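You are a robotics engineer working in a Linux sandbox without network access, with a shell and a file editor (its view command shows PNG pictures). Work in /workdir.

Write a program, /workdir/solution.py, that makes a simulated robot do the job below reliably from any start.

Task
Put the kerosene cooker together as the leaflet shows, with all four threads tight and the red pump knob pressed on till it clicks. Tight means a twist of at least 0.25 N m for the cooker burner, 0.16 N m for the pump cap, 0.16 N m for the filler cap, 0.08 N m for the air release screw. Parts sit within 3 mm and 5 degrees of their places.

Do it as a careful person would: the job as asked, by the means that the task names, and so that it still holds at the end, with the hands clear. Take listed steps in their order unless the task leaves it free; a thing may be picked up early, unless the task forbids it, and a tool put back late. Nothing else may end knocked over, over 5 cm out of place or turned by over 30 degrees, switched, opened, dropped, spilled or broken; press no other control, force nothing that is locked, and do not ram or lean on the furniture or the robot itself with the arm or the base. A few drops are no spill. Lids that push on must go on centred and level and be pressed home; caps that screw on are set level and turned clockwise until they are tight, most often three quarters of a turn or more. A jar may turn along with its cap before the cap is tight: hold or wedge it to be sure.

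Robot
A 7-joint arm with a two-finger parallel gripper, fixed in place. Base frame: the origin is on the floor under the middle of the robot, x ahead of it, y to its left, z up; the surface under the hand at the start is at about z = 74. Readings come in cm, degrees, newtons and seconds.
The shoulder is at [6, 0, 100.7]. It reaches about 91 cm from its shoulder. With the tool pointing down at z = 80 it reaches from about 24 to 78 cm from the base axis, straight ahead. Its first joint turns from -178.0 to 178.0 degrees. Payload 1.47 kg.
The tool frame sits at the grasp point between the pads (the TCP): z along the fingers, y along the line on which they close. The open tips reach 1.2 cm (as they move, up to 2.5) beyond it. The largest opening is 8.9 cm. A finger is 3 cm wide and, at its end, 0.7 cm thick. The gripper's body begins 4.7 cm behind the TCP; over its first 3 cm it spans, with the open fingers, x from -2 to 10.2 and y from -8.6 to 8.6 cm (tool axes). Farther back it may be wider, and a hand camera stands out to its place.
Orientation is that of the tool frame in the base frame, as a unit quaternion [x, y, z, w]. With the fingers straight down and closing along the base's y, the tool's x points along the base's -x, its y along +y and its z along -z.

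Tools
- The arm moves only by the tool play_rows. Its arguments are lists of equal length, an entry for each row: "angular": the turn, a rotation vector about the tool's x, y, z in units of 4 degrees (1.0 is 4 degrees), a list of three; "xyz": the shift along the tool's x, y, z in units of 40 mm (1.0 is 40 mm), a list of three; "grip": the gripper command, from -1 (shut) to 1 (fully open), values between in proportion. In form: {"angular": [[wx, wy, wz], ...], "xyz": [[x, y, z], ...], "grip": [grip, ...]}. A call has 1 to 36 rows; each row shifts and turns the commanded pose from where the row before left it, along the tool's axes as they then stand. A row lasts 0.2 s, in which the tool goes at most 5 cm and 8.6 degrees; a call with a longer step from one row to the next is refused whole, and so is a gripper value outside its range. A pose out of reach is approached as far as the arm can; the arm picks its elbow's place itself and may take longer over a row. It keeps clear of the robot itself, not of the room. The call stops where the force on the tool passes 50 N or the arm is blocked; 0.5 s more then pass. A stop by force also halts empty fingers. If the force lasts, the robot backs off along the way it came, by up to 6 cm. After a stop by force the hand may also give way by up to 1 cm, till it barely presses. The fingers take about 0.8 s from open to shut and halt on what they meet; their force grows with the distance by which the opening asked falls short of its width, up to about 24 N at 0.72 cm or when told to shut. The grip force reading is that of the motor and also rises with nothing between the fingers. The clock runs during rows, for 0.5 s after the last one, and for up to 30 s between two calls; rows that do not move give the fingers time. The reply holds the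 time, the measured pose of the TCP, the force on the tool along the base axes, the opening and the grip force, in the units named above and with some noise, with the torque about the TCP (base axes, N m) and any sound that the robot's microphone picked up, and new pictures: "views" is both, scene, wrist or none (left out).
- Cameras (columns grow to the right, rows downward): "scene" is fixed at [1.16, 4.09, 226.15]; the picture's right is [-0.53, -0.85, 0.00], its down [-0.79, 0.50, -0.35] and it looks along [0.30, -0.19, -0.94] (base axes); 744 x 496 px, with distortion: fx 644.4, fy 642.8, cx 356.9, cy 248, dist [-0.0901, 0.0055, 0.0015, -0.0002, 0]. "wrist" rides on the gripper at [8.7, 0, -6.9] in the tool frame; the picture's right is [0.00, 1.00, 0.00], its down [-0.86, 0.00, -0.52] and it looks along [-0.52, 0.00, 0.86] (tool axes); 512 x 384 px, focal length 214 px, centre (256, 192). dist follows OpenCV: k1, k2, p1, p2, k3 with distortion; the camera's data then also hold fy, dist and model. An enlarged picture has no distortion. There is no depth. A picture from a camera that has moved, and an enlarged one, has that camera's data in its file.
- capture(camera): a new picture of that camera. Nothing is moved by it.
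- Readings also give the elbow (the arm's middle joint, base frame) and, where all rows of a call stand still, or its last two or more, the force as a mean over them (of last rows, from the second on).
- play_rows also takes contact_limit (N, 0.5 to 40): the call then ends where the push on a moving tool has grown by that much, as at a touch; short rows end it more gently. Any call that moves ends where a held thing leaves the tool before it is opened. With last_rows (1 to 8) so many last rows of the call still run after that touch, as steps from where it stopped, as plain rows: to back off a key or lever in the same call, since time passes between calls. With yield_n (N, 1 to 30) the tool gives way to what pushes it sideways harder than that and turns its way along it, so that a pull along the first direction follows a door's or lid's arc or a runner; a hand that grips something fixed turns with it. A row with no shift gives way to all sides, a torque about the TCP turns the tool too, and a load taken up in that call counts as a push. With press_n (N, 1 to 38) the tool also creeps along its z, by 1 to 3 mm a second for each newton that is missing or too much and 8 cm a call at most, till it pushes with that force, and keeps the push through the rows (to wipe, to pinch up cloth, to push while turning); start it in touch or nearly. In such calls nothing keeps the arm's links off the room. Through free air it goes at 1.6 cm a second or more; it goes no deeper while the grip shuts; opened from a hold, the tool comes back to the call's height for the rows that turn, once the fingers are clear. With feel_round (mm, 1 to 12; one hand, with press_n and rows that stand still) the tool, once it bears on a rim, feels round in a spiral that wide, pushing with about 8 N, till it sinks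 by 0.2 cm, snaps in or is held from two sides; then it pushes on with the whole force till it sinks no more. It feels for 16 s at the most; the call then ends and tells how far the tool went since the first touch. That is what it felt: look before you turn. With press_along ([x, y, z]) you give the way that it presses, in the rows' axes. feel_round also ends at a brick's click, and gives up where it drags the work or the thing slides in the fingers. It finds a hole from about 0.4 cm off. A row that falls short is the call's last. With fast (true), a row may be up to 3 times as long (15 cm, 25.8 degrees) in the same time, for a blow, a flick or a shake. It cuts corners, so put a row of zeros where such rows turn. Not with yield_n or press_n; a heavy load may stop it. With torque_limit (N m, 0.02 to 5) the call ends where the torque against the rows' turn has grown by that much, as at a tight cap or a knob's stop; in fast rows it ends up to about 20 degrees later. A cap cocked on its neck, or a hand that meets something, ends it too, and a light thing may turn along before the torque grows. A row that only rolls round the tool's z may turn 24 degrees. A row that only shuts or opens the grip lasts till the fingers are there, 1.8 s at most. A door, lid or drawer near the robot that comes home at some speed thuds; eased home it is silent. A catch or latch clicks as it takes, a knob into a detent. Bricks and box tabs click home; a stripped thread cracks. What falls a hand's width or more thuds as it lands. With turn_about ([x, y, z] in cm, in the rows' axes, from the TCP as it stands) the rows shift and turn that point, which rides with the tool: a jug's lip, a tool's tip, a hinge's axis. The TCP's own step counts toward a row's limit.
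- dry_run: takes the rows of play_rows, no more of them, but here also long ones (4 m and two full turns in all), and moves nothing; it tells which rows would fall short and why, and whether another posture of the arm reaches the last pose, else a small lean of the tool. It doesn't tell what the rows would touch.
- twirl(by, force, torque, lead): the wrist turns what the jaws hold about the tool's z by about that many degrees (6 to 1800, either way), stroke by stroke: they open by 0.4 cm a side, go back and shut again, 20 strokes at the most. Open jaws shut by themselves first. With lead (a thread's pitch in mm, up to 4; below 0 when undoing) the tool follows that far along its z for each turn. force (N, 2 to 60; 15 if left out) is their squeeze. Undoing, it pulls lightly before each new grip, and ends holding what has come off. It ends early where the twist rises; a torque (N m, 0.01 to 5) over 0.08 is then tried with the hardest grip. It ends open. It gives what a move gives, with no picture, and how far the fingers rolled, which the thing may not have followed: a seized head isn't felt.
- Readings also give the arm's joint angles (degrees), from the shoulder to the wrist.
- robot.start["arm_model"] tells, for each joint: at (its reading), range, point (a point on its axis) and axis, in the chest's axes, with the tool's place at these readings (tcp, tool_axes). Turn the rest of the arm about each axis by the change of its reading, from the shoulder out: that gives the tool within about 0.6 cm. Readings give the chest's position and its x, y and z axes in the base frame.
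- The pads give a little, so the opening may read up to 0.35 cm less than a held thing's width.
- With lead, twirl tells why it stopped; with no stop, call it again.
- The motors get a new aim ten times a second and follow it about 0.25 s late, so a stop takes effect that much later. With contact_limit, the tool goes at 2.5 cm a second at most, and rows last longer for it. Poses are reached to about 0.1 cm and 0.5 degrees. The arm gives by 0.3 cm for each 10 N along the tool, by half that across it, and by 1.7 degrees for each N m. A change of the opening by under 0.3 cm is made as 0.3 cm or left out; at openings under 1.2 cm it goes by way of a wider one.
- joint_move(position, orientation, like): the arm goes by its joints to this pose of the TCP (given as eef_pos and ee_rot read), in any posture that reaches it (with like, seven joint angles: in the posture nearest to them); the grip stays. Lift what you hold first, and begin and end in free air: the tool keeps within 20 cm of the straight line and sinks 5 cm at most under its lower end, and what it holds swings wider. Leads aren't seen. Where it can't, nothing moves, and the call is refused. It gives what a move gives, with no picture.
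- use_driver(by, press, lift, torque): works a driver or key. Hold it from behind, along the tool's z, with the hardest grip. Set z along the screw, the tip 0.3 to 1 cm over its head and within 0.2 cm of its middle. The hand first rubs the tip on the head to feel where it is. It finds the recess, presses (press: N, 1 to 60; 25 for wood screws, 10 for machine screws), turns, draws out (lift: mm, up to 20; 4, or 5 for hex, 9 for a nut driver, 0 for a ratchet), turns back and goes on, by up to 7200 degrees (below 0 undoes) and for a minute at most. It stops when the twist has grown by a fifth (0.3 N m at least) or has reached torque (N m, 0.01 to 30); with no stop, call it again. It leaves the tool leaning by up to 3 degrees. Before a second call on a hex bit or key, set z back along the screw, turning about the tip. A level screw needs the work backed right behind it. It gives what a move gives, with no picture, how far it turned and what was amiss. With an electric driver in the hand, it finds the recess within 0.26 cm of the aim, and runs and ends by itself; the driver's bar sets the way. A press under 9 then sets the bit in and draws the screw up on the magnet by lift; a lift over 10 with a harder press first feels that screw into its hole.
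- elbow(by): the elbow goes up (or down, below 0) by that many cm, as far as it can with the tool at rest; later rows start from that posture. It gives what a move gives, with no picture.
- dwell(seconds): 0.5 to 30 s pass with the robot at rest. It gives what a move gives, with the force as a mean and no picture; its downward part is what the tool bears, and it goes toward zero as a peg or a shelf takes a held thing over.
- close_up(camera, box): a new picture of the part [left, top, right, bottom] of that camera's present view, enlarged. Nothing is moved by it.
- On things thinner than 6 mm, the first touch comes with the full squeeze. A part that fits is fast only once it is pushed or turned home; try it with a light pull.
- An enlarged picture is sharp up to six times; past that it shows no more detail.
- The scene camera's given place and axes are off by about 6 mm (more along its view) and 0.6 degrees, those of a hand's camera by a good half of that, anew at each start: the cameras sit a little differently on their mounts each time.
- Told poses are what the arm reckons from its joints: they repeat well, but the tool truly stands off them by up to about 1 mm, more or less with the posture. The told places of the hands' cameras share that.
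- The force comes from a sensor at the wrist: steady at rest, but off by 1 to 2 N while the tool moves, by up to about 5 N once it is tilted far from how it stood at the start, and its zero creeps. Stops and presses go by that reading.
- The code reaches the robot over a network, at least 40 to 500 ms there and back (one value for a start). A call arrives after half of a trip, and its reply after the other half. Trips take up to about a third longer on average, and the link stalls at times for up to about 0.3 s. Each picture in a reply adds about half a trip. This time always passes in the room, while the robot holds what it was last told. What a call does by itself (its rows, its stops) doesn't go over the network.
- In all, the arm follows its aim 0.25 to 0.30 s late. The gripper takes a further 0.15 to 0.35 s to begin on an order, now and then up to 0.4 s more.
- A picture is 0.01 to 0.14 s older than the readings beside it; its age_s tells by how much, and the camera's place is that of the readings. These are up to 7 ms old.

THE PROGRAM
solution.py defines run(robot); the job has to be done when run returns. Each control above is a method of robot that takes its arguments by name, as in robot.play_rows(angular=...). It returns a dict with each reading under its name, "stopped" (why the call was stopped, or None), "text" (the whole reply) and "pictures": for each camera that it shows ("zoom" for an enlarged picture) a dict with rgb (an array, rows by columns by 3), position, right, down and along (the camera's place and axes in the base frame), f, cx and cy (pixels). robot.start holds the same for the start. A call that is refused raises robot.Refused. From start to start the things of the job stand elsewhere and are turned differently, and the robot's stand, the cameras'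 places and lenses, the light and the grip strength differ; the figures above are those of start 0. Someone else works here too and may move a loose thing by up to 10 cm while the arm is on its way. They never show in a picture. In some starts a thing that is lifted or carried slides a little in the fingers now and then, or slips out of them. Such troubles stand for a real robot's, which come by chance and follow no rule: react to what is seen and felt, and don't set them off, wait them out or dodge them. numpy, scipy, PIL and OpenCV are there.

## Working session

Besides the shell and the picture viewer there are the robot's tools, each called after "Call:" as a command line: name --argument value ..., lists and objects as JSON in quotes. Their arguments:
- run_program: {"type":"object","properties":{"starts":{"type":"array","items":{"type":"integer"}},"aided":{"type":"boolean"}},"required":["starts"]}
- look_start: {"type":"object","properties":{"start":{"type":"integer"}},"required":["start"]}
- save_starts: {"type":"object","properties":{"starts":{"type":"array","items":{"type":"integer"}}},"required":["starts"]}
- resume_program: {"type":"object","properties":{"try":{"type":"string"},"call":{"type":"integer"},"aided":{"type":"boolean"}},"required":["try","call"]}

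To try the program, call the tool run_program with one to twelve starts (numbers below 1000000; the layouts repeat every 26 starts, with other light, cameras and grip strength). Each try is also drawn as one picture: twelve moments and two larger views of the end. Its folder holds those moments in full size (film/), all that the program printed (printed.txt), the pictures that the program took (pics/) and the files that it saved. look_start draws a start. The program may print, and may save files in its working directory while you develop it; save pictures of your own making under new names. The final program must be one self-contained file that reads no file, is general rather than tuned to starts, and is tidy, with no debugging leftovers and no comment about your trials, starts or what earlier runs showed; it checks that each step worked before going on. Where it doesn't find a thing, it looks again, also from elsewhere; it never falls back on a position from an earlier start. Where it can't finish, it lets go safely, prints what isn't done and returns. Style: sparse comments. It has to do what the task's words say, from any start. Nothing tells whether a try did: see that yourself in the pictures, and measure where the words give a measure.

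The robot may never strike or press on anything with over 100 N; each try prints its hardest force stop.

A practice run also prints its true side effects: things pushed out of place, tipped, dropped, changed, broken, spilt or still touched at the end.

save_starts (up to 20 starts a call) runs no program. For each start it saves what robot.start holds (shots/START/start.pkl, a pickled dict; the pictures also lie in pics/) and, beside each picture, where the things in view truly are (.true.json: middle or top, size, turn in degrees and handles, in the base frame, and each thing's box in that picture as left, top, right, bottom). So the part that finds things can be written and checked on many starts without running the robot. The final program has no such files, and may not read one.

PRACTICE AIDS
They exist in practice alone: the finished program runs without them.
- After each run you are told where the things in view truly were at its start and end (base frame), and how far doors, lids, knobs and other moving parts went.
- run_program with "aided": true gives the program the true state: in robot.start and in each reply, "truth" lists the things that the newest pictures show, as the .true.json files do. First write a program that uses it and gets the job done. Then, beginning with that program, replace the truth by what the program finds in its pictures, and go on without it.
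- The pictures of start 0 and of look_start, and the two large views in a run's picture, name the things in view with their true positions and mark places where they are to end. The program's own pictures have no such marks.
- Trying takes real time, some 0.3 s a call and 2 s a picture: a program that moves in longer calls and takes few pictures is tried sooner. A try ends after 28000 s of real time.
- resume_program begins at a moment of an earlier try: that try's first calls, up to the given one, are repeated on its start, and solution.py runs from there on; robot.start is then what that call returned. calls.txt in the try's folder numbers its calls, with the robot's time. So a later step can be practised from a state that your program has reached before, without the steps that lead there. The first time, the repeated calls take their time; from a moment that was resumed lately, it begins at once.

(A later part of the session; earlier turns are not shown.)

```bash
cd /workdir && cat src/f_parts.py src/g_scene.py
```

```text
# ---------------------------------------------------------------- the parts and their grips

LEANS = (0, 8, 15, 22, 28, 34, -8, -16, -24, 42)


class Grip:
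    """How the fingers take a thing that rests on the table: by that width, at point, their lowest corner at
    the height low. sides are the ways that the hand may face, if it matters; rest is how the thing lies."""

    def __init__(self, width, low, point=(0, 0), sides=None, rest=np.eye(4), leans=LEANS):
        self.width, self.low, self.point, self.sides, self.rest, self.leans = width, low, point, sides, rest, leans

    def tool(self, yaw, lean):
        """The tool's pose in the thing's frame."""
        R, aside = hand_axes(yaw, lean), -0.9 * np.clip(lean / 20, -1, 1) if abs(lean) < 45 else -1.45
        height = self.low + (1.45 - abs(aside)) * abs(np.sin(np.radians(lean)))
        return inverse(self.rest) @ pose(np.r_[self.point, height] - R @ [aside, 0, finger_tip(self.width)], R)


class Lie(Looks):
    """A way that a round part lies: tipped by an angle, the point middle of its axis at a height. The fingers
    carry it by its widest place, at that point. Or they take it by width, their rear corner so far under and along
    its axis, and turn it up by flip."""

    def __init__(self, shape, colour, patch, tipped, widest, width, corner, flip=90, roll=0, **options):
        angle, middle, height = tipped
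        rest = pose(height * UP, turn('x', angle)) @ pose(-middle * UP)
        _, y, z = apply(rest, [0, -corner[0], corner[1]])
        rest = rest @ pose(R=turn('z', roll))
        super().__init__(shape, colour, max(height, 0.8), *patch, rest=rest, spin=180 * (angle < 180), **options)
        self.carries = [Grip(widest, max(0.12, height - 0.9), (0, 0), (90, -90), rest) if self.spin
                        else Grip(width, z + 0.2, rest=rest)]
        self.lever = Grip(width, z, (0, y), (90,), rest, (max(58, flip - 38),))
        self.flip = flip

    def flat(self, T):
        """The nearest pose in which it lies so on the table."""
        ground = T @ inverse(self.rest)
        return standing(*ground[:2, 3], heading(ground[:3, 0])) @ self.rest

    def is_flat(self, T):
        points = self.shape.edges[:, :3]
        return np.abs(apply(T, points) - apply(self.flat(T), points))[:, 2].max() < 0.7

    def flip_poses(self, T):
        """The tool's poses that turn the part lying at T up, with its lowest edge on the table."""
        take = T @ self.lever.tool(90, self.lever.leans[0])
        pivot = pose((T @ inverse(self.rest))[:3, 3], take[:3, :3])
        swings = [pivot @ pose(R=turn('y', -a)) @ inverse(pivot) for a in np.linspace(0, self.flip, 17)[1:]]
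        return [take] + [raised(S @ take, TABLE - apply(S @ T, self.shape.edges[:, :3])[:, 2].min()) for S in swings]


class Rod(Lie):
    """A long part that lies on the table or across other things, and shows by its shiny shaft. It can also be
    carried by that shaft's width, at the places along."""

    def __init__(self, shape, shaft, width, along, *lie):
        super().__init__(shape, 'shiny', disc(1), *lie)
        self.shaft = shaft
        self.carries += [Grip(width, 0.12, (0, s), (90, -90), self.rest) for s in along]


def tumbled(shape, colour, radius, bore, height):
    """A cap on its side and upside down."""
    whole = Shape([shape.edges, circle(radius - 0.02, 0), circle(bore, 0)], shape.solids, [(radius, 0.1, height - 0.3)])
    width = 2 * radius
    return [Lie(whole, colour, disc(min(radius, height)), (90, height / 2, radius), width, width,
                (min(radius - 0.12, 2.3), 1.7)),
            Lie(whole, colour, disc(radius), (180, height / 2, height / 2), width, width,
                (min(radius - 1.7, 0.3), height - 0.12))]


class Thread:
    """The twist that is asked, how far it screws down and its pitch, and the grip and stroke that turn it."""

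    def __init__(self, twist, depth, pitch, grip=None, stroke=240):
        self.twist, self.depth, self.pitch, self.grip, self.stroke = twist, depth, pitch, grip, stroke
        self.degrees = 360 * depth / pitch


class Part:
    """seat: its foot's place on the body; entry: how far above that it first meets anything; marks: what it
    passes on its way down; symmetry: the turn that leaves it the same; snap: how far it has to be pressed."""

    def __init__(self, name, shape, grip, seat, entry, marks, symmetry=15, thread=None, snap=0.0):
        self.name, self.shape, self.grip, self.seat = name, shape, grip, pose(seat)
        self.entry, self.marks, self.symmetry, self.thread, self.snap = entry, marks, symmetry, thread, snap
        self.loose = thread.depth if thread else snap
        self.radius = np.hypot(*shape.edges[:, :2].T).max()
        self.height = shape.edges[:, 2].max()

    def lie(self, T):
        """The way that it lies in that pose, or None if it stands."""
        lies = [looks for looks in ANY_LOOKS[self.name] if isinstance(looks, Lie) and tilt(T) > 45]
        return min(lies, key=lambda lie: abs(tilt(lie.rest) - tilt(T)), default=None)

    def carries(self, T):
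        """The grips that carry it as it stands or lies in that pose."""
        return self.lie(T).carries if self.lie(T) else [self.grip]

    def balls(self):
        """Balls that wrap it, in its own frame."""
        if self.shape is PAN_SUPPORT:
            return np.array([(*(turn('z', a) @ [7.5, y, 1]), 1.4) for a in (0, 90, 180, 270)
                             for y in np.arange(-7.5, 7, 2.5)])
        r = min(self.radius, 1.0)
        ring = [turn('z', a) @ [self.radius - r, 0, 0] for a in range(0, 360, 45 if self.radius > 1 else 360)]
        return np.array([(x, y, z, 1.2 * r) for x, y, _ in ring for z in np.arange(0.5 * r, self.height, 1.2)])


PARTS = [
    Part('spirit cup', CUP, Grip(5.4, 0.25), (0, 0, 5.2), 1.7, ['stud']),
    Part('burner', BURNER, Grip(4.6, 4.5), (0, 0, 5.5), 1.4, ['stud'], thread=Thread(0.25, 0.6, 0.15)),
    Part('inner cap', INNER_CAP, Grip(2.4, 1.4), (0, 0, 10.1), 1.3, ['burner']),
    Part('outer cap', OUTER_CAP, Grip(3.8, 1.5), (0, 0, 10.1), 2.6, ['burner']),
    Part('wind ring', WIND_RING, Grip(5.56, 0.8), (0, 0, 9.8), 3.5, ['burner']),
    *[Part(leg, LEG, Grip(1.2, 10.3), (*s, 1.2), 4.0, [f'socket {leg[-1]}']) for leg, s in zip(LEGS, SOCKETS)],
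    Part('pan support', PAN_SUPPORT, Grip(0.5, 0.55, (4.85, 0), (0, 180)), (0, 0, 14.0), 1.4, LEGS, 90),
    Part('air screw', AIR_SCREW, Grip(2.96, 1.2, sides=(90, -90)), (*VALVE, 11.2), 1.0, ['valve'],
         thread=Thread(0.08, 0.6, 0.1, Grip(0.5, 1.3), 180)),
    Part('filler cap', FILLER_CAP, Grip(3.2, 0.25), (*FILLER, 11.1), 1.0, ['filler'], thread=Thread(0.16, 0.3, 0.1)),
    Part('plunger', PLUNGER, Grip(0.68, 7.7), (*PUMP, 6.0), 6.2, ['pump']),
    Part('pump cap', PUMP_CAP, Grip(3.2, 0.25), (*PUMP, 11.2), 4.6, ['plunger', 'pump'], thread=Thread(0.16, 0.3, 0.1)),
    Part('knob', KNOB, Grip(2.6, 0.3), (*PUMP, 14.75), 1.1, ['plunger'], snap=0.2),
]
PART = {part.name: part for part in PARTS}
NECK = Grip(2.0, 10.9)

SHAPES = {'body': BODY, 'holder': HOLDER, 'block': BLOCK, 'leaflet': LEAFLET, **{p.name: p.shape for p in PARTS}}
MARKS = dict(zip(['stud', 'valve', 'filler', 'pump', 'socket 1', 'socket 2', 'socket 3', 'socket 4'], FITTINGS))
STOCK = {'holder': {leg: pose([x, 0, 0.6]) for leg, x in zip(LEGS, LEG_HOLES)}, 'block': {'plunger': pose([0, 0, 0.6])}}

LOOKS = {
    'body': [Looks(BODY, 'green', 6, *slab(5.2, 9.9), 360, (17.2, 0))],
    'leaflet': [Looks(LEAFLET, 'paper', 0, *slab(3, 21.5), 360, (3, 0))],
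    'holder': [Looks(HOLDER, 'wood', 3.3, *slab(10.5, 3), 180)],
    'block': [Looks(BLOCK, 'wood', 3.7, *slab(2.8, 2.8), 90)],
    'pan support': [Looks(PAN_SUPPORT, 'steel', 1, PAN_SUPPORT.at(pose([0, 0, -1])), 12, 90)],
    'knob': [Looks(KNOB, 'red', 1.5, *disc(1.3))],
    'burner': [Looks(BURNER, 'brass', 4.5, *disc(2.8))],
    'spirit cup': [Looks(CUP, 'brass', 1, *disc(2.7))],
    'pump cap': [Looks(PUMP_CAP, 'brass', 1.2, *disc(1.6))],
    'air screw': [Looks(AIR_SCREW, 'brass', 1.3, *disc(1.0), spin=90),
                  Lie(AIR_SCREW, 'brass', disc(1.2), (112, 2.05, 0.44), 2.96, 2.96, (0.39, 2), 96, centre=(0, 0.7))],
    'wind ring': [Looks(WIND_RING, 'steel', 1.8, *disc(2.8))],
    'outer cap': [Looks(OUTER_CAP, 'steel', 2.5, *disc(1.9))],
    'filler cap': [Looks(FILLER_CAP, 'steel', 1.2, *disc(1.6))],
    'inner cap': [Looks(INNER_CAP, 'steel', 2, *disc(1.2))],
}
FALLEN = {
    **dict.fromkeys(LEGS, [Looks(LEG, 'shiny', 13.3, *disc(0.5)),
                           Rod(LEG, (0, 14.1), 1.2, (3, -3, 5.5, -4.5), (90, 7, 0.6), 1.2, 1.2, (0.48, 8))]),
    'plunger': [Looks(PLUNGER, 'brass', 2.8, *disc(0.85)),
                Rod(WHOLE_PLUNGER, (3, 9.8), 0.68, (-3, -6), (91, 2.25, 0.84), 1.7, 1.7, (0.7, 2.2), 91)],
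    'burner': [Lie(WHOLE_BURNER, 'brass', disc(2.6), (67.5, 4.15, 2.76), 5.8, 4.6, (1.45, 4.95), 67.5, centre=(0, 0.5)),
               Lie(WHOLE_BURNER, 'brass', disc(2.6), (111, 4.15, 2.76), 5.8, 4.6, (1.45, 6.8), 42, centre=(0, 0.5)),
               Lie(WHOLE_BURNER, 'brass', disc(2.8), (180, 4.15, 1.65), 5.8, 2.56, (0.3, 1.6), 100)],
    'air screw': [Lie(AIR_SCREW, 'brass', disc(1.2), (90, 2.05, 0.83), 2.96, 2.96, (0.7, 2), 80, centre=(0, 0.7)),
                  Lie(AIR_SCREW, 'brass', disc(1.2), (69, 0.55, 0.96), 1.64, 1.64, (0.9, 0.75), 69, 90)],
    'spirit cup': tumbled(CUP, 'brass', 2.7, 0.7, 1.4),
    'inner cap': tumbled(INNER_CAP, 'steel', 1.2, 0.9, 2.5),
    'outer cap': tumbled(OUTER_CAP, 'steel', 1.9, 1.48, 3.17),
    'wind ring': tumbled(WIND_RING, 'steel', 2.78, 2.38, 2.6)[:1],
    'filler cap': tumbled(FILLER_CAP, 'steel', 1.6, 1.22, 1.6),
    'pump cap': tumbled(PUMP_CAP, 'brass', 1.6, 1.32, 1.45),
    'knob': tumbled(KNOB, 'red', 1.3, 0.5, 1.9),
}
ANY_LOOKS = {name: LOOKS.get(name, []) + FALLEN.get(name, []) for name in SHAPES}
ALIKE = [['body'], ['leaflet'], ['holder'], ['block'], ['pan support'], ['knob'], LEGS, ['plunger'],
         ['burner', 'spirit cup', 'pump cap', 'air screw'], ['wind ring', 'outer cap', 'filler cap', 'inner cap']]


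# ---------------------------------------------------------------- where things are, and the ways between them

class Scene:
    def __init__(self, arm):
        self.arm = arm
        self.where = {}
        self.carrier = {}
        self.load = self.grip = None
        self.tint = self.inland = None
        self.failed, self.empty = [], Shape()

    def scenery(self, *left_out):
        places = {**self.where, self.load[0].name: self.held_pose()} if self.load else self.where
        return sum((SHAPES[name].at(T) for name, T in places.items() if name not in left_out), Shape())

    def carried_by(self, name):
        return [rider for rider, carrier in self.carrier.items() if carrier == name]

    def place(self, name, T):
        """Notes where a thing is; what it carries goes with it."""
        if name in self.where:
            for rider in self.carried_by(name):
                self.where[rider] = T @ inverse(self.where[name]) @ self.where[rider]
        else:
            for rider, seat in STOCK.get(name, {}).items():
                self.where[rider], self.carrier[rider] = T @ seat, name
        self.where[name] = T

    def held_pose(self):
        return self.arm.pose @ self.load[1]

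    def still_held(self):
        if self.load and self.arm.opening < max(0.2, self.grip.width - 0.6):
            part = self.load[0]
            self.where[part.name], self.load = self.held_pose(), None
            raise Lost(part.name)

    # ---- room to move

    def room(self, poses, balls, scenery):
        """For each pose of the tool, the least gap from the scenery to the balls and the forearm."""
        points = np.array([np.vstack([apply(T, balls[:, :3]), self.arm.forearm(T)]) for T in poses])
        return (scenery.distance(points) - np.r_[balls[:, 3], [FOREARM] * 3]).min(1)

    def gaps(self, tools, opening, scenery):
        """The same for a hand that comes straight down to each of those poses."""
        return np.min([self.room([raised(T, h) for T in tools], hand_balls(opening), scenery)
                       for h in np.arange(0, 14, 1.5)], 0)

    def best_tool(self, tools, opening, scenery, lift):
        """Of these poses of the tool, the one with most room and reach up to lift above it, and its worth."""
        arm = self.arm
        rated = [(min(arm.slack(T), arm.slack(raised(T, lift))), abs(arm.polar(T)[3]), T) for T in tools]
        rated = [(slack, yaw, T) for slack, yaw, T in rated if slack > 0.7 and yaw < 160 and tilt(T) > 133]
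        if not rated:
            return -np.inf, None
        worth = [6 * min(gap - 0.3, 0) + min(gap, 1.5) + 0.3 * min(slack, 3) - yaw / 300
                 - 3 * sum(apart(T, F) < 1 and abs(T[:3, 1] @ F[:3, 1]) > 0.9 for F in self.failed)
                 for gap, (slack, yaw, T) in zip(self.gaps([T for _, _, T in rated], opening, scenery), rated)]
        return max(worth), rated[int(np.argmax(worth))][2]

    def plan_put(self, part, tool, opening, seat, symmetry):
        """The best pose of the tool that stands the part on the seat, and its worth."""
        nested = [name for name in self.carried_by('body') if apart(self.where[name], seat) < 1 and name != 'pan support']
        return self.best_tool([seat @ pose(R=turn('z', a)) @ tool for a in range(0, 360, symmetry)],
                              opening + 1.2, self.scenery(part.name, *nested), part.entry + 5)

    def plan(self, part, grips, seat, symmetry):
        """The grip, and the tool's pose at the part, with which it is best brought to the seat."""
        here, best = self.where[part.name], (-np.inf, None, None)
        for grip in grips:
            step = 360 if grip.sides and grip.point[0] == 0 else part.symmetry
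            repeats = [here @ pose(R=turn('z', a)) for a in range(0, 360, step)]
            for lean in grip.leans:
                for side in grip.sides or (0,):
                    tool = grip.tool(side, lean)
                    worth, take = self.best_tool([R @ tool for R in repeats], grip.width + 1.2,
                                                 self.scenery(part.name), max(7, part.entry + 2))
                    worth += self.plan_put(part, tool, grip.width, seat, symmetry)[0]
                    worth -= abs(lean) / 12 + abs(grip.point[1]) / 5
                    if worth > best[0]:
                        best = worth, grip, take
                if best[0] > 3.6:
                    return best[1:]
        if best[1] is None:
            raise Trouble(f'the {part.name} is out of reach')
        return best[1:]

    def bulk(self):
        """Balls that wrap the hand and its load, and the scenery without that load."""
        balls = hand_balls(self.arm.opening)
        if not self.load:
            return balls, self.scenery()
        part, held = self.load
        return np.vstack([balls, np.c_[apply(held, part.balls()[:, :3]), part.balls()[:, 3]]]), self.scenery(part.name)

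    def from_edge(self, T):
        """How far that place lies within the table's edge."""
        return self.inland[cell(T[:3, 3])]

    def way_round(self, a, b, inward, balls, scenery):
        """Poses up from a, round the shoulder and down to b. A load is carried no higher than it has to be."""
        length = np.hypot(np.radians(b[0] - a[0]) * max(a[1], b[1]), b[1] - a[1]) + 2 * abs(inward)
        n = int(max(1, np.ceil(length / 2.8), np.ceil((abs(b[0] - a[0] + b[3] - a[3]) + abs(b[4] - a[4])) / 7.5)))
        track = np.linspace(a, b, n + 1) - np.outer(np.sin(np.linspace(0, np.pi, n + 1)), [0, inward, 0, 0, 0])
        track[:, 2], track[-1, 2], blocked = a[2], max(a[2], b[2]), np.arange(n + 1)
        while len(blocked) and track[blocked, 2].max() < 122:
            blocked = blocked[self.room([self.arm.drawn_in(p) for p in track[blocked]], balls, scenery) < 2]
            track[blocked, 2] += 2
        track[:, 2] = [max(track[:, 2] - np.abs(np.arange(n + 1) - i) * (3 if self.load else 0)) for i in range(n + 1)]
        up, down = ([np.r_[end[:2], z, end[3:]] for z in np.arange(end[2] + 3, top, 3)]
                    for end, top in ((a, track[0, 2]), (b, track[-1, 2])))
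        return [self.arm.drawn_in(p) for p in (*up, *track, *down[::-1])]

    def route(self, goal):
        """The lowest clear way to the goal; with a load it keeps over the table."""
        arm, (balls, scenery) = self.arm, self.bulk()

        def worth(way):
            edge = min(self.from_edge(T) for T in way) if self.load else 6
            return 6 * min(self.room(way, balls, scenery).min(), 1.8) + 30 * min(min(map(arm.slack, way)), 0.3) \
                + 2 * min(edge, 6) - np.mean([T[2, 3] for T in way]) / 2 - len(way) / 3

        way = max((self.way_round(arm.present(), arm.polar(goal), inward, balls, scenery) for inward in (0, 8, 16)),
                  key=worth)
        stops = [arm.pose, *way, goal]
        return [T for A, B in zip(stops, stops[1:]) if np.abs(A - B).max() > 1e-3 for T in between(A, B)]

    def travel(self, goal):
        for _ in range(3):
            way, landing = self.route(goal), []
            while len(way) > 1 and way[-1][2, 3] < min(way[-2][2, 3] - 0.1, TABLE + 28):
                landing.insert(0, way.pop())
            stop = self.arm.follow(way) or self.arm.follow(landing, contact_limit=10)
            self.still_held()
            if stop and not re.search('fell short|left the tool', stop):
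                raise Trouble(f'stopped on the way ({stop})')
            self.arm.straighten()
            if self.arm.is_at(goal, 0.6):
                return
        raise Trouble('the arm does not get to its goal')

    # ---- looking

    def overview(self):
        picture = self.arm.overview()
        if self.load:
            picture.hand += self.load[0].shape.at(self.held_pose())
        return picture

    def peer(self, T, height, aside=0):
        """Takes the camera to where it looks down on that place from about that height."""
        bearing, distance = self.arm.polar(T)[:2]
        near = np.clip(distance - max(0, height - 24), 33, 62)
        self.travel(self.arm.drawn_in(np.array([bearing + aside, near, TABLE + height, 0,
                                                np.clip(1.6 * (distance - near), 0, 25)])))

    def sweep(self, distance=52, height=118, lean=25):
        """Overviews round the arm, as far as the table goes."""
        survey, first = Survey(self.tint), self.arm.present()[0]
        for step in (30, -30):
            bearing = first
            while step > 0 and not survey.views or self.goes_on(survey, bearing + 0.8 * step):
                bearing += step if survey.views else 0
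                self.travel(self.arm.from_polar(bearing, distance, height, 0, lean))
                survey.add(self.overview())
        self.tint = survey.table
        return survey

    def goes_on(self, survey, bearing):
        ray = self.arm.shoulder[:2] + np.outer(np.arange(30, 86), turn('z', bearing)[:2, 0])
        return abs(bearing) < 150 and survey.share('bare', 0, ray[None]).sum() > 6

    def note(self, survey, names, catalogue=LOOKS, barred=Shape()):
        """Notes the named things that the survey shows, and gives those that it does not."""
        missing = []
        for group in ALIKE:
            wanted = [name for name in group if name in names]
            if wanted:
                loads = {name: sum((SHAPES[rider].at(inverse(self.where[name]) @ self.where[rider])
                                    for rider in self.carried_by(name)), Shape()) for name in wanted}
                others = self.scenery(*wanted, *[rider for name in wanted for rider in self.carried_by(name)])
                found = survey.find(loads, others + barred, catalogue, self.where)
                for name, T in found.items():
                    if name == 'holder' and name in self.where and T[:3, 0] @ self.where[name][:3, 0] < 0:
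                        T = T @ pose(R=turn('z', 180))
                    self.place(name, T)
                missing += [name for name in wanted if name not in found]
        return missing

    def seek(self, names, catalogue=LOOKS, barred=Shape()):
        """Looks for things near where they last were, then all over the table from several distances."""
        if names[0] in self.where:
            survey = Survey(self.tint)
            for height, aside in ((36, -10), (36, 10), (26, 0))[:3 if catalogue[names[0]][-1].shaft else 2]:
                self.peer(self.where[names[0]] @ inverse(catalogue[names[0]][0].offset), height, aside)
                survey.add(self.overview())
            names = self.note(survey, names, catalogue, barred)
        for view in ((52, 118, 25), (62, 108, 20), (36, 112, 25)):
            if names:
                names = self.note(self.sweep(*view), names, catalogue, barred)
        if names:
            raise Trouble(f'not found: {", ".join(names)}')

    def calibrate(self):
        """Finds the hand camera's true seat, and the body exactly."""
        arm, body, pictures = self.arm, self.where['body'], []
        bearing, distance = arm.polar(body @ pose([5, 0, 0]))[:2]
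        for aside, yaw in ((12, 0), (12, 115), (-12, -115)):
            self.travel(arm.from_polar(bearing + aside, np.clip(distance, 35, 60), TABLE + 31, yaw, 0))
            for fitting in FITTINGS:
                picture = arm.look(apply(body, fitting[1]), 3.2)
                if picture is not None:
                    pictures.append((picture, fitting))
        mount, body = calibrate(pictures, body)
        if np.abs(mount).max() > 2:
            raise Trouble('the views of the body do not agree')
        arm.mount = mount
        self.place('body', body)

    def sight(self, shape, T, span, owner, **options):
        """Takes a close-up of the shape, which belongs to the thing named owner, and fits it."""
        picture = self.arm.look(apply(T, shape.edges[:, :3]), 0.3 + max(span[:2]))
        if picture is None:
            return Match([], shape, T, span)
        return locate([picture], shape, T, span, others=self.scenery(owner), **options)
```

```bash
cd /workdir && sed -n 1,300p src/h_job.py
```

```text
# ---------------------------------------------------------------- the job

class Job(Scene):
    def __init__(self, arm):
        super().__init__(arm)
        self.grasp = None
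        self.turned, self.drawn = {}, False

    def prepare(self):
        survey = self.sweep()
        if self.note(survey, ['body']):
            self.seek(['body'])
        self.calibrate()
        for picture, _ in survey.views:
            picture.camera = picture.told @ twist(self.arm.mount)
        self.inland = survey.table_top()
        missing = self.note(survey, [name for name in LOOKS if name != 'body'])
        if set(missing) - {'leaflet'}:
            self.seek([name for name in missing if name != 'leaflet'])

    def draw_near(self):
        """Slides the body a little towards the arm if an upright hand would not reach the tank's threads."""
        arm, body = self.arm, self.where['body']
        bearing, far = max((arm.polar(body @ pose([*s, 0]))[:2] for s in (VALVE, PUMP)), key=lambda p: p[1])
        if far < 68.5 or self.drawn:
            return
        others = self.scenery('body', *self.carried_by('body'))
        rim = lines([(-8.6, -8.6, 0.5), (22.3, -9.7, 0.5), (22.3, 9.7, 0.5), (-8.6, 8.6, 0.5)], 1, True)[:, :3]
        shift = max((turn('z', bearing + aside) @ [-min(far - 66, 4.3), 0, 0] for aside in (0, 15, -15, 30, -30)),
                    key=lambda s: round(min(others.distance(apply(body, rim) + s).min(), 0.5), 1))
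        neck = body @ pose([*FILLER, 0])
        takes = [neck @ NECK.tool(bearing - heading(body[:3, 0]), lean) for lean in NECK.leans]
        take = next(T for T in takes if arm.slack(raised(T, 7)) > 0.7)
        arm.open(NECK.width + 1.6)
        self.travel(raised(take, 7))
        take = pose([*self.find_mark('filler') - neck[:2, 3], 0]) @ take
        arm.edge_to(raised(take, 2))
        self.close_on(take, NECK.width, 'body')
        arm.move(pose(shift) @ take, 0.2)
        self.drawn = True
        arm.open(NECK.width + 1.6)
        arm.rise(6)
        self.seek(['body'])

    # ---- taking hold and letting go

    def sight_part(self, part, span):
        T = self.where[part.name]
        lie = part.lie(T)
        spin = 8 if lie and lie.spin or part.shape is AIR_SCREW else 2 if part.shape is PAN_SUPPORT else 0
        pivot = pose((T @ inverse(lie.rest) if lie else T)[:3, 3])
        return self.sight((lie or part).shape, T, [span, span, 0, 0, 0, spin * span], part.name, pivot=pivot)

    def check(self, part, span):
        """Looks closely at a part that is about to be taken."""
        if part.shape is LEG and part.lie(self.where[part.name]):  # its shadow has sharper edges than it has
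            return self.where[part.name]
        match = self.sight_part(part, span)
        if not match.clear:
            raise Lost(part.name)
        self.where[part.name] = match.pose
        return match.pose

    def close_on(self, take, width, name):
        arm = self.arm
        arm.settle(take)
        arm.move(take, 0.3, contact_limit=6)
        if arm.pose[2, 3] > take[2, 3] + 0.3:
            raise Lost(name)
        arm.open(0)
        if abs(arm.opening - width) > 0.4:
            if arm.opening < 0.2 and name in LEGS and tilt(self.where[name]) > 45:
                self.empty += LEG.at(self.where[name])
            arm.open(max(width, arm.opening) + 1.6)
            raise Lost(name)

    def pick(self, part, grip, take):
        arm, T = self.arm, self.where[part.name]
        tool = inverse(T) @ take
        clear = (part.lie(T) or part).shape.at(T).edges[:, 2].max() - apply(take, [0, 0, 2.5])[2]
        arm.open(max(grip.width + np.array([1.6, 1.2, 0.8]),
                     key=lambda opening: min(self.gaps([take], opening, self.scenery(part.name))[0], 0.2)))
        self.failed.append(take)
        self.travel(raised(take, max(7, clear + 2)))
        take = self.check(part, 1.2) @ tool
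        arm.edge_to(raised(take, clear + 1))
        self.close_on(self.check(part, 0.4) @ tool, grip.width, part.name)
        self.failed, self.empty = [], Shape()
        self.grasp = inverse(pose(arm.pose[:3, 3], hand_axes(*hand_angles(arm.pose)))) @ self.where[part.name]
        self.load, self.grip, self.turned[part.name] = (part, self.grasp), grip, 0
        self.carrier.pop(part.name, None)
        if isinstance(part.lie(T), Rod):
            self.draw_out()
        if arm.rise(5, 1.0):
            arm.rest()
        self.still_held()

    def draw_out(self):
        """Slides the held part out from under what overhangs it."""
        here, (balls, scenery) = self.arm.pose, self.bulk()

        def worth(goal):
            way = between(here, goal, 1) + [raised(goal, h) for h in range(1, 10)]
            return np.minimum(self.room(way, balls, scenery) + 0.3, 0).sum() - apart(goal, here) / 20

        goals = [pose(turn('z', a) @ [far, 0, 0.2]) @ here for far in (0, 2, 4, 7) for a in range(0, 360, 30)]
        self.arm.move(max(goals, key=worth), 0.5, contact_limit=10)

    def in_hand(self):
        """Looks at how the part sits between the fingers: as it was taken, sunk and tipped, or slid any way."""
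        arm, part = self.arm, self.load[0]
        arm.rest()
        self.still_held()
        T = arm.pose @ self.grasp
        if part.shape is LEG and arm.opening < 1:  # it has slid down, and the fingers have caught its spigot
            T = raised(T, part.grip.low - 12.85)
        pad = pose(apply(arm.pose, [0, 0, finger_tip(arm.opening) - 0.7]), turn('z', hand_angles(arm.pose)[0]))
        best = self.sight((part.lie(T) or part).shape, T, [0, 0.12, 0, 0, 0, 0], part.name, pivot=pad)
        depth = 2.6 if part.height > 8 else 1.2
        sunk, slid = (locate(best.pictures, best.shape, T, [x, 0.12, depth, 0, 12, 0], pivot=pad, others=best.others,
                             cost=[0.35, 0, 0.12 / depth, 0, 0.025, 0]) for x in (0, 0.8))
        if sunk.score > max(best.score, CLEAR) and (abs(sunk.x[2]) > 0.12 or abs(sunk.x[4]) > 1.5):
            best = sunk
        if slid.score > max(best.score + 0.08, CLEAR):
            best = slid
        self.load = part, inverse(arm.pose) @ best.pose

    def release(self, T):
        self.where[self.load[0].name], self.load = T, None
        self.arm.open(self.arm.opening + 1.2)

    # ---- setting parts in their places

    def mark(self, name):
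        """The shape and pose of a fitting of the body or a part on it, and the thing that it belongs to."""
        if name in MARKS:
            shape, (x, y, _) = MARKS[name]
            return shape, self.where['body'] @ pose([x, y, 0]), 'body'
        return SPIGOT if name in LEGS else SHAPES[name], self.where[name], name

    def find_mark(self, name):
        shape, T, owner = self.mark(name)
        match = self.sight(shape, T, [1, 1, 0, 0, 0, 0], owner)
        if not match.clear:
            raise Lost('body')
        if owner in ('body', 'burner'):
            self.place('body', pose(match.pose[:3, 3] - T[:3, 3]) @ self.where['body'])
        return match.pose[:2, 3]

    def viewpoint(self, put):
        """A pose of the tool over put from which the held part leaves its marks in sight."""
        (part, held), (balls, scenery) = self.load, self.bulk()
        lowest, ahead, rated = np.clip(2.2 + 1.6 * part.radius, 4.5, 7), turn('z', hand_angles(put)[0])[:, 0], []
        for back, extra in itertools.product((0, 1.5, 3, 4.5), (0, 2, 4)):
            G = pose((part.entry + lowest + extra) * UP - back * ahead) @ put
            eye, blocks = (G @ CAMERA)[:3, 3], (gripper(self.arm.opening) + part.shape.at(held)).at(G)
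            seen = []
            for shape, T, owner in map(self.mark, part.marks):
                points = shape.at(T).outline(eye)[:, :3]
                seen.append(1 - np.mean(blocks.hides(points, eye, True) | self.scenery(owner, part.name).hides(points, eye)))
            gap = self.room(between(raised(put, part.entry + 1), G, 1.5), balls, scenery).min()
            rated.append((min(np.mean(seen), 0.9) - 0.015 * (back + extra) + min(gap - 0.3, self.arm.slack(G) - 0.6, 0), G))
        return max(rated, key=lambda r: r[0])[1]

    def aim(self, part):
        """Looks at what the part goes on, and gives its seat as each of those marks places it."""
        if part.marks is not LEGS:
            spots = [self.find_mark(mark) for mark in part.marks]
            seat = self.where['body'] @ part.seat
            return [pose([*spot, seat[2, 3]], seat[:3, :3]) for spot in spots]
        pairs = []
        for leg in LEGS:
            with contextlib.suppress(Lost):
                pairs.append(((self.where['body'] @ PART[leg].seat)[:2, 3], self.find_mark(leg)))
        if len(pairs) < 2:
            raise Lost('body')
        was, now = np.array(pairs).transpose(1, 0, 2)
        angle = np.angle(np.vdot((was - was.mean(0)) @ [1, 1j], (now - now.mean(0)) @ [1, 1j]), True)
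        return [pose([*now.mean(0), 0], turn('z', angle)) @ pose([*-was.mean(0), 0]) @ self.where['body'] @ part.seat]

    def goal_for(self, seat):
        """The tool's pose that stands the held part on the seat, turned as little as may be."""
        T = self.held_pose()
        R = Rotation.align_vectors([UP], [T[:3, 2]])[0].as_matrix() @ T[:3, :3]
        if self.load[0].shape is PAN_SUPPORT:
            R = seat[:3, :3] @ turn('z', 90 * round(heading((seat[:3, :3].T @ R)[:, 0]) / 90))
        return pose(seat[:3, 3], R) @ inverse(self.load[1])

    def lower(self, goals, entry):
        """Lowers the held part past each mark in turn until it touches; gives how far it stays above its goal."""
        arm = self.arm
        arm.edge_to(raised(goals[0], entry + 0.6))
        for goal in goals:
            arm.settle(goal, self.load[1][:3, 3])
            if arm.sink_to(goal[2, 3] + (-0.8 if goal is goals[-1] else 1.5), 5):
                break
        self.still_held()
        return arm.pose[2, 3] - goals[-1][2, 3]

    def put_on(self, part):
        """Lowers the held part on to its seat, and lets go once it has sunk as far as it should."""
        arm = self.arm
        _, put = self.plan_put(part, inverse(self.load[1]), arm.opening, self.where['body'] @ part.seat, part.symmetry)
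        if put is None:
            raise Trouble(f'the seat of the {part.name} is out of reach')
        above, play = self.viewpoint(put), 0.25 if part.loose else 0.4
        for attempt in range(3):
            self.travel(above)
            self.in_hand()
            seats = [raised(seat, part.loose) for seat in self.aim(part)]
            goals = [self.goal_for(seat) for seat in seats]
            high = self.lower(goals, part.entry - part.loose)
            if attempt and high > play:
                arm.press(8, feel_round=3)
                self.still_held()
                high = arm.pose[2, 3] - goals[-1][2, 3]
            if -0.65 < high < play:
                self.release(pose(seats[-1][:3, 3], turn('z', heading(self.held_pose()[:3, 0]))))
                self.carrier[part.name] = 'body'
                return
            arm.move(raised(goals[-1], high + 0.1), 0.2)
            arm.rise(part.entry + 1.5, 0.7)
        raise Lost('body')

    def stroke(self, part, degrees, zero):
        """Turns it on by those degrees, slowly near the thread's end; gives whether it has come tight."""
        arm, thread = self.arm, part.thread
        enough = 1.25 * thread.twist + 0.04
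        while degrees > 1:
            free, start = thread.degrees - 60 - self.turned[part.name], arm.present()[3]
            angle, step = (min(degrees, free), 15) if free > 15 else (min(degrees, 140), 4)
            stopped = arm.roll(angle, step, thread.pitch * angle / 360, torque_limit=enough)
            self.turned[part.name] += start - arm.present()[3]
            degrees -= angle
            if stopped:
                for _ in range(12):
                    arm.rest()
                    if arm.state['moment'][2] - zero > enough:
                        return True
                    arm.roll(0.7, 0.35)
                break
        return False

    def tighten(self, part):
        """Turns it clockwise, stroke by stroke, until the wrist feels more than the twist asked."""
        arm, thread, T = self.arm, part.thread, self.where[part.name]
        grip, wide, half = thread.grip or part.grip, part.grip.width + 1.2, thread.stroke / 2
        first = (heading(T[:3, 0]) - arm.polar(T)[0] + 30) % 180 - 30 if thread.grip else half
        level = pose(T[:3, 3]) @ grip.tool(hand_angles(arm.pose)[0], 0)
        arm.open(wide)
        if arm.pose[2, 3] > level[2, 3] + 3:
            self.travel(raised(level, 5))
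        arm.edge_to(level)
        arm.roll(arm.present()[3] - first, 24)
        arm.settle(T)
        for _ in range(int(1.5 * thread.degrees / thread.stroke) + 3):
            zero = arm.state['moment'][2]
            arm.open(0)
            if abs(arm.opening - grip.width) > 0.4:
                break
            if self.stroke(part, arm.present()[3] + half, zero):
                if self.turned[part.name] < thread.stroke / 2:
                    arm.roll(-self.turned[part.name] - 15, 10)
                    arm.open(wide)
                    del self.carrier[part.name]
                    raise Trouble('it sits cocked on its thread')
                self.where[part.name] = pose(raised(T, -thread.depth)[:3, 3], turn('z', hand_angles(arm.pose)[0]))
                arm.open(wide)
                return
            arm.open(wide)
            arm.roll(-180 if thread.grip else arm.present()[3] - half, 24)
        arm.open(wide)
        raise Lost(part.name)

    def press_home(self, part):
        """Presses on its top with the shut fingers until it clicks."""
        arm, T = self.arm, self.where[part.name]
        tools = ([pose(T[:3, 3] + part.height * UP, hand_axes(yaw, lean)) @ pose([min(lean, 1.2), 0, -finger_tip(0)])
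                  for yaw in range(0, 360, 15)] for lean in (0, 8, 15))
        tops = (self.best_tool(group, 0, self.scenery(part.name), 1.5)[1] for group in tools)
        top = next((G for G in tops if G is not None), None)
        if top is None:
            raise Trouble(f'the {part.name} is out of reach')
        arm.rise(4, 1.0)
        arm.open(0)
        self.travel(raised(top, 1.5))
        arm.settle(top)
        arm.sink_to(top[2, 3] - 0.6, 4)
        for force in (20, 30, 38):
            if re.search('heard:.*(snap|click)', arm.press(force)['text']):
                arm.rise(1.5, 0.3)
                arm.open(part.grip.width + 1.2)
                self.where[part.name] = raised(T, -part.snap)
                return
        raise Trouble(f'the {part.name} did not click')

    def confirm(self, part):
        """Draws back, and looks whether the part sits in its place."""
```

```bash
cd /workdir && sed -n 300,560p src/h_job.py; cat build.sh; cat tmp/devlib.py
```

```text
        """Draws back, and looks whether the part sits in its place."""
        self.arm.rise(6)
        match = self.sight_part(part, 0.7)
        if not match.clear or np.hypot(*match.x[:2]) > 0.4:
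            raise Lost(part.name)

    # ---- moving parts on the table

    def frame(self):
        """The legs and the pan support as they will stand."""
        return sum((SHAPES[name].at(self.where['body'] @ PART[name].seat) for name in (*LEGS, 'pan support')), Shape())

    def flip_room(self, lie, T, scenery):
        """The room that the hand has to turn up a part that lies at T; its foot has to point away from the arm."""
        poses = [raised(G, h) for G in lie.flip_poses(T)[::4] for h in (0.5, 5)]
        _, distance, _, yaw, _ = self.arm.polar(poses[0])
        if distance < 40 or abs(yaw) > 12 or min(map(self.arm.slack, poses)) < 1 or not lie.is_flat(T):
            return -np.inf
        return self.room(poses, hand_balls(lie.lever.width + 1.6), scenery).min()

    def free_spot(self, part, askew):
        """A place near the part with room to take it up again, or to turn it up if it lies."""
        arm, here, scenery, spots = self.arm, self.where[part.name], self.scenery(part.name) + self.frame(), []
        lie, balls = part.lie(here), part.balls()[:, :3]
        for bearing, distance in itertools.product(range(-141, 142, 3), range(45, 64, 3)):
            T = standing(*arm.from_polar(bearing, distance, 0, 0, 0)[:2, 3], bearing - 90)
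            edge = self.from_edge(T)
            if edge > 3.5:
                if lie:
                    room, T = self.flip_room(lie, T @ lie.rest, scenery), T @ pose(R=turn('z', askew)) @ lie.rest
                else:
                    room = self.gaps([T @ part.grip.tool(90, 0)], part.grip.width + 1.6, scenery)[0]
                room = min(3, room, scenery.distance(apply(T, balls)).min() - 1)
                spots.append((room + min(edge, 9) / 6 - apart(T, here) / 100, T))
        if not spots:
            raise Trouble('there is no free place on the table')
        return max(spots, key=lambda spot: spot[0])[1]

    def set_down(self, spot):
        arm, put = self.arm, spot @ inverse(self.load[1])
        arm.edge_to(raised(put, 0.8))
        arm.sink_to(put[2, 3] - 0.6, 3)
        self.still_held()
        self.release(spot)
        arm.rise(6, 1.0)

    def lay(self, spot):
        """Takes the held part to that place on the table."""
        self.travel(raised(spot @ inverse(self.load[1]), 5))
        self.in_hand()
        self.set_down(spot)

    def shift(self, part):
        """Carries a part to a free place. One that lies the wrong way round is turned half way only."""
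        here = self.where[part.name]
        lie, askew = part.lie(here), wrap(heading(-here[:3, 2]) - self.arm.polar(here)[0])
        symmetry = 360 if lie and lie.spin else part.symmetry
        spot = self.free_spot(part, 90 * np.sign(askew) * (symmetry == 360 and abs(askew) > 135))
        self.pick(part, *self.plan(part, part.carries(here), spot, symmetry))
        _, put = self.plan_put(part, inverse(self.grasp), self.grip.width, spot, symmetry)
        self.lay(spot if put is None else put @ self.grasp)
        self.where[part.name] = spot

    def make_room(self):
        """Moves the parts that the legs and the pan support would hem in."""
        for part in map(PART.get, ('air screw', 'filler cap', 'pump cap', 'knob')):
            here = self.where[part.name]
            grip = part.carries(here)[0]
            if self.frame().distance(here[:3, 3] + 15 * UP) < 12:
                takes = [here @ grip.tool(yaw, lean) for yaw in grip.sides or range(0, 360, 15) for lean in (0, 8, 15)]
                if self.best_tool(takes, grip.width + 1.6, self.frame(), 7)[0] < 1.5:
                    self.shift(part)

    def turn_up(self, part, lie):
        """Takes a lying part with the hand leant one way, and sets it down with the hand leant the other."""
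        for least in (2, 0, 0, -np.inf):
            if self.flip_room(lie, self.where[part.name], self.scenery(part.name)) > least:
                break
            self.shift(part)
            if lie.shaft:
                self.find_loose(part.name)
        take = lie.flip_poses(self.where[part.name])[0]
        self.travel(self.arm.from_polar(*self.arm.polar(raised(take, 9))[:4], 0))
        self.pick(part, lie.lever, take)
        poses = lie.flip_poses(self.where[part.name])
        stop = self.arm.follow([raised(G, 4) for G in poses[1:]])
        self.still_held()
        if stop:
            raise Trouble(f'the {part.name} could not be turned up ({stop})')
        if part.height > 8:
            self.in_hand()
        end = poses[-1] @ inverse(poses[0]) @ self.where[part.name]
        self.set_down(end)
        if tilt(end) > 45:
            self.make_out(part)
        else:
            self.where[part.name] = standing(end[0, 3], end[1, 3], heading(end[:3, 0]))

    # ---- when something is amiss

    def stands_at(self, part, T, carrier, span=0.6):
        """Goes and looks whether the part stands there."""
        self.peer(T, max(24, T[2, 3] - TABLE + part.height + 10))
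        match = self.sight(part.shape, T, [span, span, 0, 0, 0, 90 if part.shape is AIR_SCREW else 0], part.name)
        if match.score > CLEAR + 0.07:
            self.where[part.name] = pose((T if carrier == 'body' else match.pose)[:3, 3], match.pose[:3, :3])
            self.carrier[part.name] = carrier
        return part.name in self.carrier

    def make_out(self, part):
        """Looks from two sides at how a part stands or lies on the table; gives whether it is there."""
        half, pictures, fits = part.height / 2 * UP, [], []
        middle = apply(self.where[part.name], half)
        spot = standing(middle[0], middle[1], self.arm.polar(pose(middle))[0] - 90)
        for aside in (-10, 10):
            self.peer(spot, 23, aside)
            pictures += filter(None, [self.arm.look(middle, 2 + max(part.radius, part.height / 2))])
        for looks in ANY_LOOKS[part.name]:
            if not looks.shaft:
                T = spot @ pose(apply(looks.rest, half) * [-1, -1, 0]) @ looks.rest
                fits.append(locate(pictures, looks.shape, T, [2, 2, 0, 0, 0, looks.spin], pivot=spot,
                                   others=self.scenery(part.name)))
        best = max(fits, key=lambda match: match.score)
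        self.where[part.name] = best.pose
        return best.score > CLEAR

    def make_out_rod(self, part, rod):
        """Lets close-ups of a long part's ends decide which way round it lies; gives whether it is there."""
        half, pictures = np.mean(rod.shaft), []
        middle = self.where[part.name] @ pose(half * UP)
        ways = [middle @ pose(R=turn('y', angle)) for angle in (0, 180)]
        for height in (27, 18):
            self.peer(middle, height)
            pictures += filter(None, [self.arm.look(apply(way, (half - 1) * UP), 2.6) for way in ways])
        if part.shape is LEG:
            ends = [(sign, *end) for p in pictures for sign, way in zip((1, -1), ways)
                    if p.frames(apply(way, half * UP)) and (end := p.shaft_end(way @ pose(half * UP)))]
            if len(ends) < 2:
                return not rod.is_flat(self.where[part.name])
            sign, beyond, taper = np.transpose(ends)
            T = pose(np.median(sign * beyond) * middle[:3, 2]) @ ways[int(sign @ (taper - 0.85) > 0)] @ pose(-half * UP)
        else:
            best = max((locate(pictures, rod.shape, way @ pose(-half * UP), [0.4, 0.4, 1.5, 0, 0, 0], pivot=way,
                               others=self.scenery(part.name)) for way in ways), key=lambda match: match.score)
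            if best.score < FAINT:
                return False
            T = best.pose
        self.where[part.name] = rod.flat(T) if rod.is_flat(T) else T
        return True

    def find_loose(self, name):
        """Looks for a thing on the table, past what only seems to be it."""
        last, barred = self.where[name], self.empty
        for _ in range(3):
            self.seek([name], ANY_LOOKS, barred)
            if len(ANY_LOOKS[name]) == 1:
                return
            part, lie = PART[name], PART[name].lie(self.where[name])
            if self.make_out_rod(part, lie) if isinstance(lie, Rod) else self.make_out(part):
                return
            middle = apply(self.where[name], part.height / 2 * UP)
            barred += Shape(solids=[tube(2, -1, 12)]).at(standing(middle[0], middle[1]))
            self.where[name] = last
        raise Lost(name)

    def find_again(self, name):
        """Looks for a thing in its place on the body, then in and on its stand, then on the table."""
        self.carrier.pop(name, None)
        if name in PART:
            seat = raised(self.where['body'] @ PART[name].seat, PART[name].loose)
            if apart(self.where[name], seat) < 6 and self.stands_at(PART[name], seat, 'body'):
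                return
        for stand, stock in STOCK.items():
            if name in stock and apart(self.where[name], self.where[stand] @ stock[name]) < 12:
                self.seek([stand])
                hole = self.where[stand] @ stock[name]
                top = raised(hole, SHAPES[stand].edges[:, 2].max() - stock[name][2, 3])
                if self.stands_at(PART[name], hole, stand) or self.stands_at(PART[name], top, stand, 3.2):
                    return
        self.find_loose(name)

    def recover(self, trouble):
        """Draws back, and looks for what was missed."""
        self.arm.rise(np.clip(TABLE + 30 - self.arm.pose[2, 3], 0.1, 8), 1.0)
        try:
            self.still_held()
        except Lost as lost:
            trouble = lost
        if isinstance(trouble, Lost):
            self.find_again(trouble.name)

    def withdraw(self):
        """Puts back what is still held, and takes the open hand clear."""
        with contextlib.suppress(Trouble, self.arm.robot.Refused):
            self.recover(None)
            if self.load:
                self.lay(self.where[self.load[0].name])
        if not self.load:
            self.arm.open(WIDEST)
        self.arm.rise(np.clip(TABLE + 32 - self.arm.pose[2, 3], 0.1, 15))

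    # ---- the steps

    def fit(self, part):
        if self.load and self.grip is not part.grip:
            self.lay(self.where[self.load[0].name])
        if not self.load and self.carrier.get(part.name) != 'body':
            self.draw_near()
            if part.name == LEGS[0]:
                self.make_room()
            for _ in range(3):
                if lie := part.lie(self.where[part.name]):
                    self.turn_up(part, lie)
            self.pick(part, *self.plan(part, [part.grip], self.where['body'] @ part.seat, part.symmetry))
        if self.load:
            self.put_on(part)
        if part.thread:
            self.tighten(part)
        if part.snap:
            self.press_home(part)
        self.confirm(part)

    def do(self, part):
        trouble = None
        for _ in range(8):
            try:
                if trouble:
                    self.recover(trouble)
                return self.fit(part)
            except Trouble as new:
                print(f'{part.name}: {new}')
                trouble = new
        raise trouble


def run(robot):
    job, left = Job(Arm(robot)), list(PARTS)
    try:
        job.prepare()
        while left:
            job.do(left[0])
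            left.pop(0)
        print('The cooker is put together.')
    except Exception as trouble:
        print(f'Stopped: {trouble}. Not fitted: {", ".join(part.name for part in left)}.')
    job.withdraw()
#!/bin/sh
cd /workdir; cat src/[a-z]_*.py $1 > solution.py; python3 -m py_compile solution.py

# ======== dev only
import pickle, os, time, traceback
LOG=open('log.txt','w'); COUNT=[0]; NCALL=[0]
def fmt(x): return np.round(x,2).tolist() if isinstance(x,np.ndarray) else round(float(x),2) if isinstance(x,(float,np.floating)) else x
def log(*a): print(*[fmt(x) for x in a],file=LOG,flush=True)
class Counted:
    def __init__(s,r): s.r=r; s.start=r.start; s.Refused=r.Refused
    def __getattr__(s,n):
        def f(**k):
            NCALL[0]+=1
            return getattr(s.r,n)(**k)
        return f
_init=Arm.__init__
def init(self,robot): _init(self,Counted(robot))
Arm.__init__=init
_call=Arm.call
SKIP=('clock','eef_pos','ee_rot','wrist_force','moment','opening','finger_force','joint angles','elbow','chest position','chest axes',"joints allow a turn about the tool's z of",'mean force')
def call(self,name,**k):
    r=_call(self,name,**k)
    extra=[l[:46] if l.startswith('stopped in row') and 'as much as was asked' in l else l for l in r['text'].split('\n') if l.split(':')[0] not in SKIP]
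    log('    .',NCALL[0],f"{r['clock']}s",name.replace('play_',''),len(k.get('xyz',[])) or '',{a:b for a,b in k.items() if a not in('xyz','angular','grip','position','orientation','like','seconds','press_along')} or '',r['eef_pos'],'F',r.get('mean force',r['wrist_force']),'M',r['moment'],'o',r['opening'],r['finger_force'],['q']+[round(x) for x in r['joint angles']] if len(k.get('xyz',[]))>8 and len(k)==3 or name in('joint_move','elbow') else '',extra or '')
    return r
Arm.call=call
_locate=locate
def locate(pictures,shape,T,span,pivot=None,others=Shape(),**k):
    m=_locate(pictures,shape,T,span,pivot=pivot,others=others,**k); COUNT[0]+=1
    name=[k for k,v in {**SHAPES,**{a:b[0] for a,b in MARKS.items()},'spigot':SPIGOT,**{k+'@':v[-1].shape for k,v in FALLEN.items()}}.items() if v is shape] or ['?']
    log('  fit',COUNT[0],name[0],'score',m.score,'n',m.count,'x',m.x[m.span>0],'at',m.pose[:3,3],*(['tilt',round(tilt(m.pose))] if tilt(m.pose)>20 else []))
    for j,p in enumerate(pictures[:4]):
        im=p.rgb[:,:,::-1].copy()
        for u in p.project(apply(m.pose,p.outline(shape,m.pose,others)[:,:3])): cv2.circle(im,tuple(np.round(u).astype(int)),1,(255,255,0),-1)
        cv2.imwrite(f'f{COUNT[0]:03d}_{j}_{name[0].replace(" ","")}.jpg',im)
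    pickle.dump(([(cv2.imencode('.png',p.rgb)[1],p.f,p.centre,p.told,p.camera,p.hand.solids) for p in pictures],name[0],T,span,pivot,others.solids,m.pose),open(f'f{COUNT[0]:03d}.pkl','wb'))
    return m
def save(job,tag):
    a={k:v for k,v in job.arm.__dict__.items() if k not in('robot','state')}; j={k:v for k,v in job.__dict__.items() if k!='arm'}
    j['grip']=None; j['empty']=None; j['load']=j['load'] and (j['load'][0].name,j['load'][1]); a['lens']=dict(a['lens'])
    pickle.dump((a,j,NCALL[0]),open(f's{NCALL[0]:04d}.pkl','wb')); log('## saved',tag,NCALL[0])
def restore(robot,path):
    a,j,NCALL[0]=pickle.load(open(path,'rb')); arm=Arm.__new__(Arm); arm.__dict__.update(a); arm.robot=Counted(robot); arm.state=robot.start
    job=Job(arm); job.__dict__.update(j); job.load=job.load and (PART[job.load[0]],job.load[1]); job.grip=job.load and job.load[0].grip; job.empty=Shape(); return job
def logged(cls,name,show=lambda a,r:''):
    f=getattr(cls,name)
    def g(self,*a,**k):
        t=time.process_time(); r=f(self,*a,**k); log('--',name,*[getattr(x,'name',x) for x in a if isinstance(x,(Part,str))],show(self,r),f'{time.process_time()-t:.1f}cpu'); return r
    setattr(cls,name,g)
logged(Scene,'plan',lambda s,r:(r[0].point,fmt(np.round(s.arm.polar(r[1])))))
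logged(Scene,'calibrate',lambda s,r:(fmt(s.arm.mount),fmt(s.where['body'][:2,3]),fmt(heading(s.where['body'][:3,0]))))
_note0=Scene.note
def note0(self,survey,names,*a):
    t=time.process_time(); r=_note0(self,survey,names,*a)
    log('-- note',NCALL[0],'missing',r,{k:fmt(np.round(self.where[k][:2,3],1))+[round(heading(self.where[k][:3,0])),round(tilt(self.where[k]))] for k in names if k not in r},f'{time.process_time()-t:.0f}cpu'); return r
Scene.note=note0

logged(Job,'viewpoint',lambda s,r:fmt(np.round(s.arm.polar(r),1)))
_note=Scene.note
def note(self,survey,names,*a):
    w=dict(self.where); c=dict(self.carrier); r=_note(self,survey,names,*a)
    pickle.dump(([(cv2.imencode('.jpg',p.rgb,[cv2.IMWRITE_JPEG_QUALITY,98])[1],p.f,p.centre,p.told,p.camera,p.hand.solids) for p,_ in survey.views],survey.table,names,w,c,dict(self.where)),open(f'n{NCALL[0]:04d}_{len(names)}.pkl','wb')); return r
Scene.note=note
_do=Job.do
def do(self,part):
    log('==',part.name)
    try: _do(self,part)
    except Exception: log(traceback.format_exc()); raise
    save(self,'done '+part.name)
Job.do=do
_prep=Job.prepare
def prep(self):
    try: _prep(self)
    except Exception: log(traceback.format_exc()); raise
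    save(self,'prepared')
logged(Job,'free_spot',lambda s,r:fmt(np.round(r[:2,3],1)))
logged(Job,'tighten',lambda s,r:{k:round(v) for k,v in s.turned.items() if v})
Job.prepare=prep
_rec=Job.recover
def rec(self,trouble): log('!! TROUBLE' if trouble else '== END',trouble); save(self,'trouble'); _rec(self,trouble)
Job.recover=rec
_run=run
def run(robot):
    try: _run(robot)
    except Exception: log(traceback.format_exc()); print(traceback.format_exc()[-300:])
    log('cpu',time.process_time())
```

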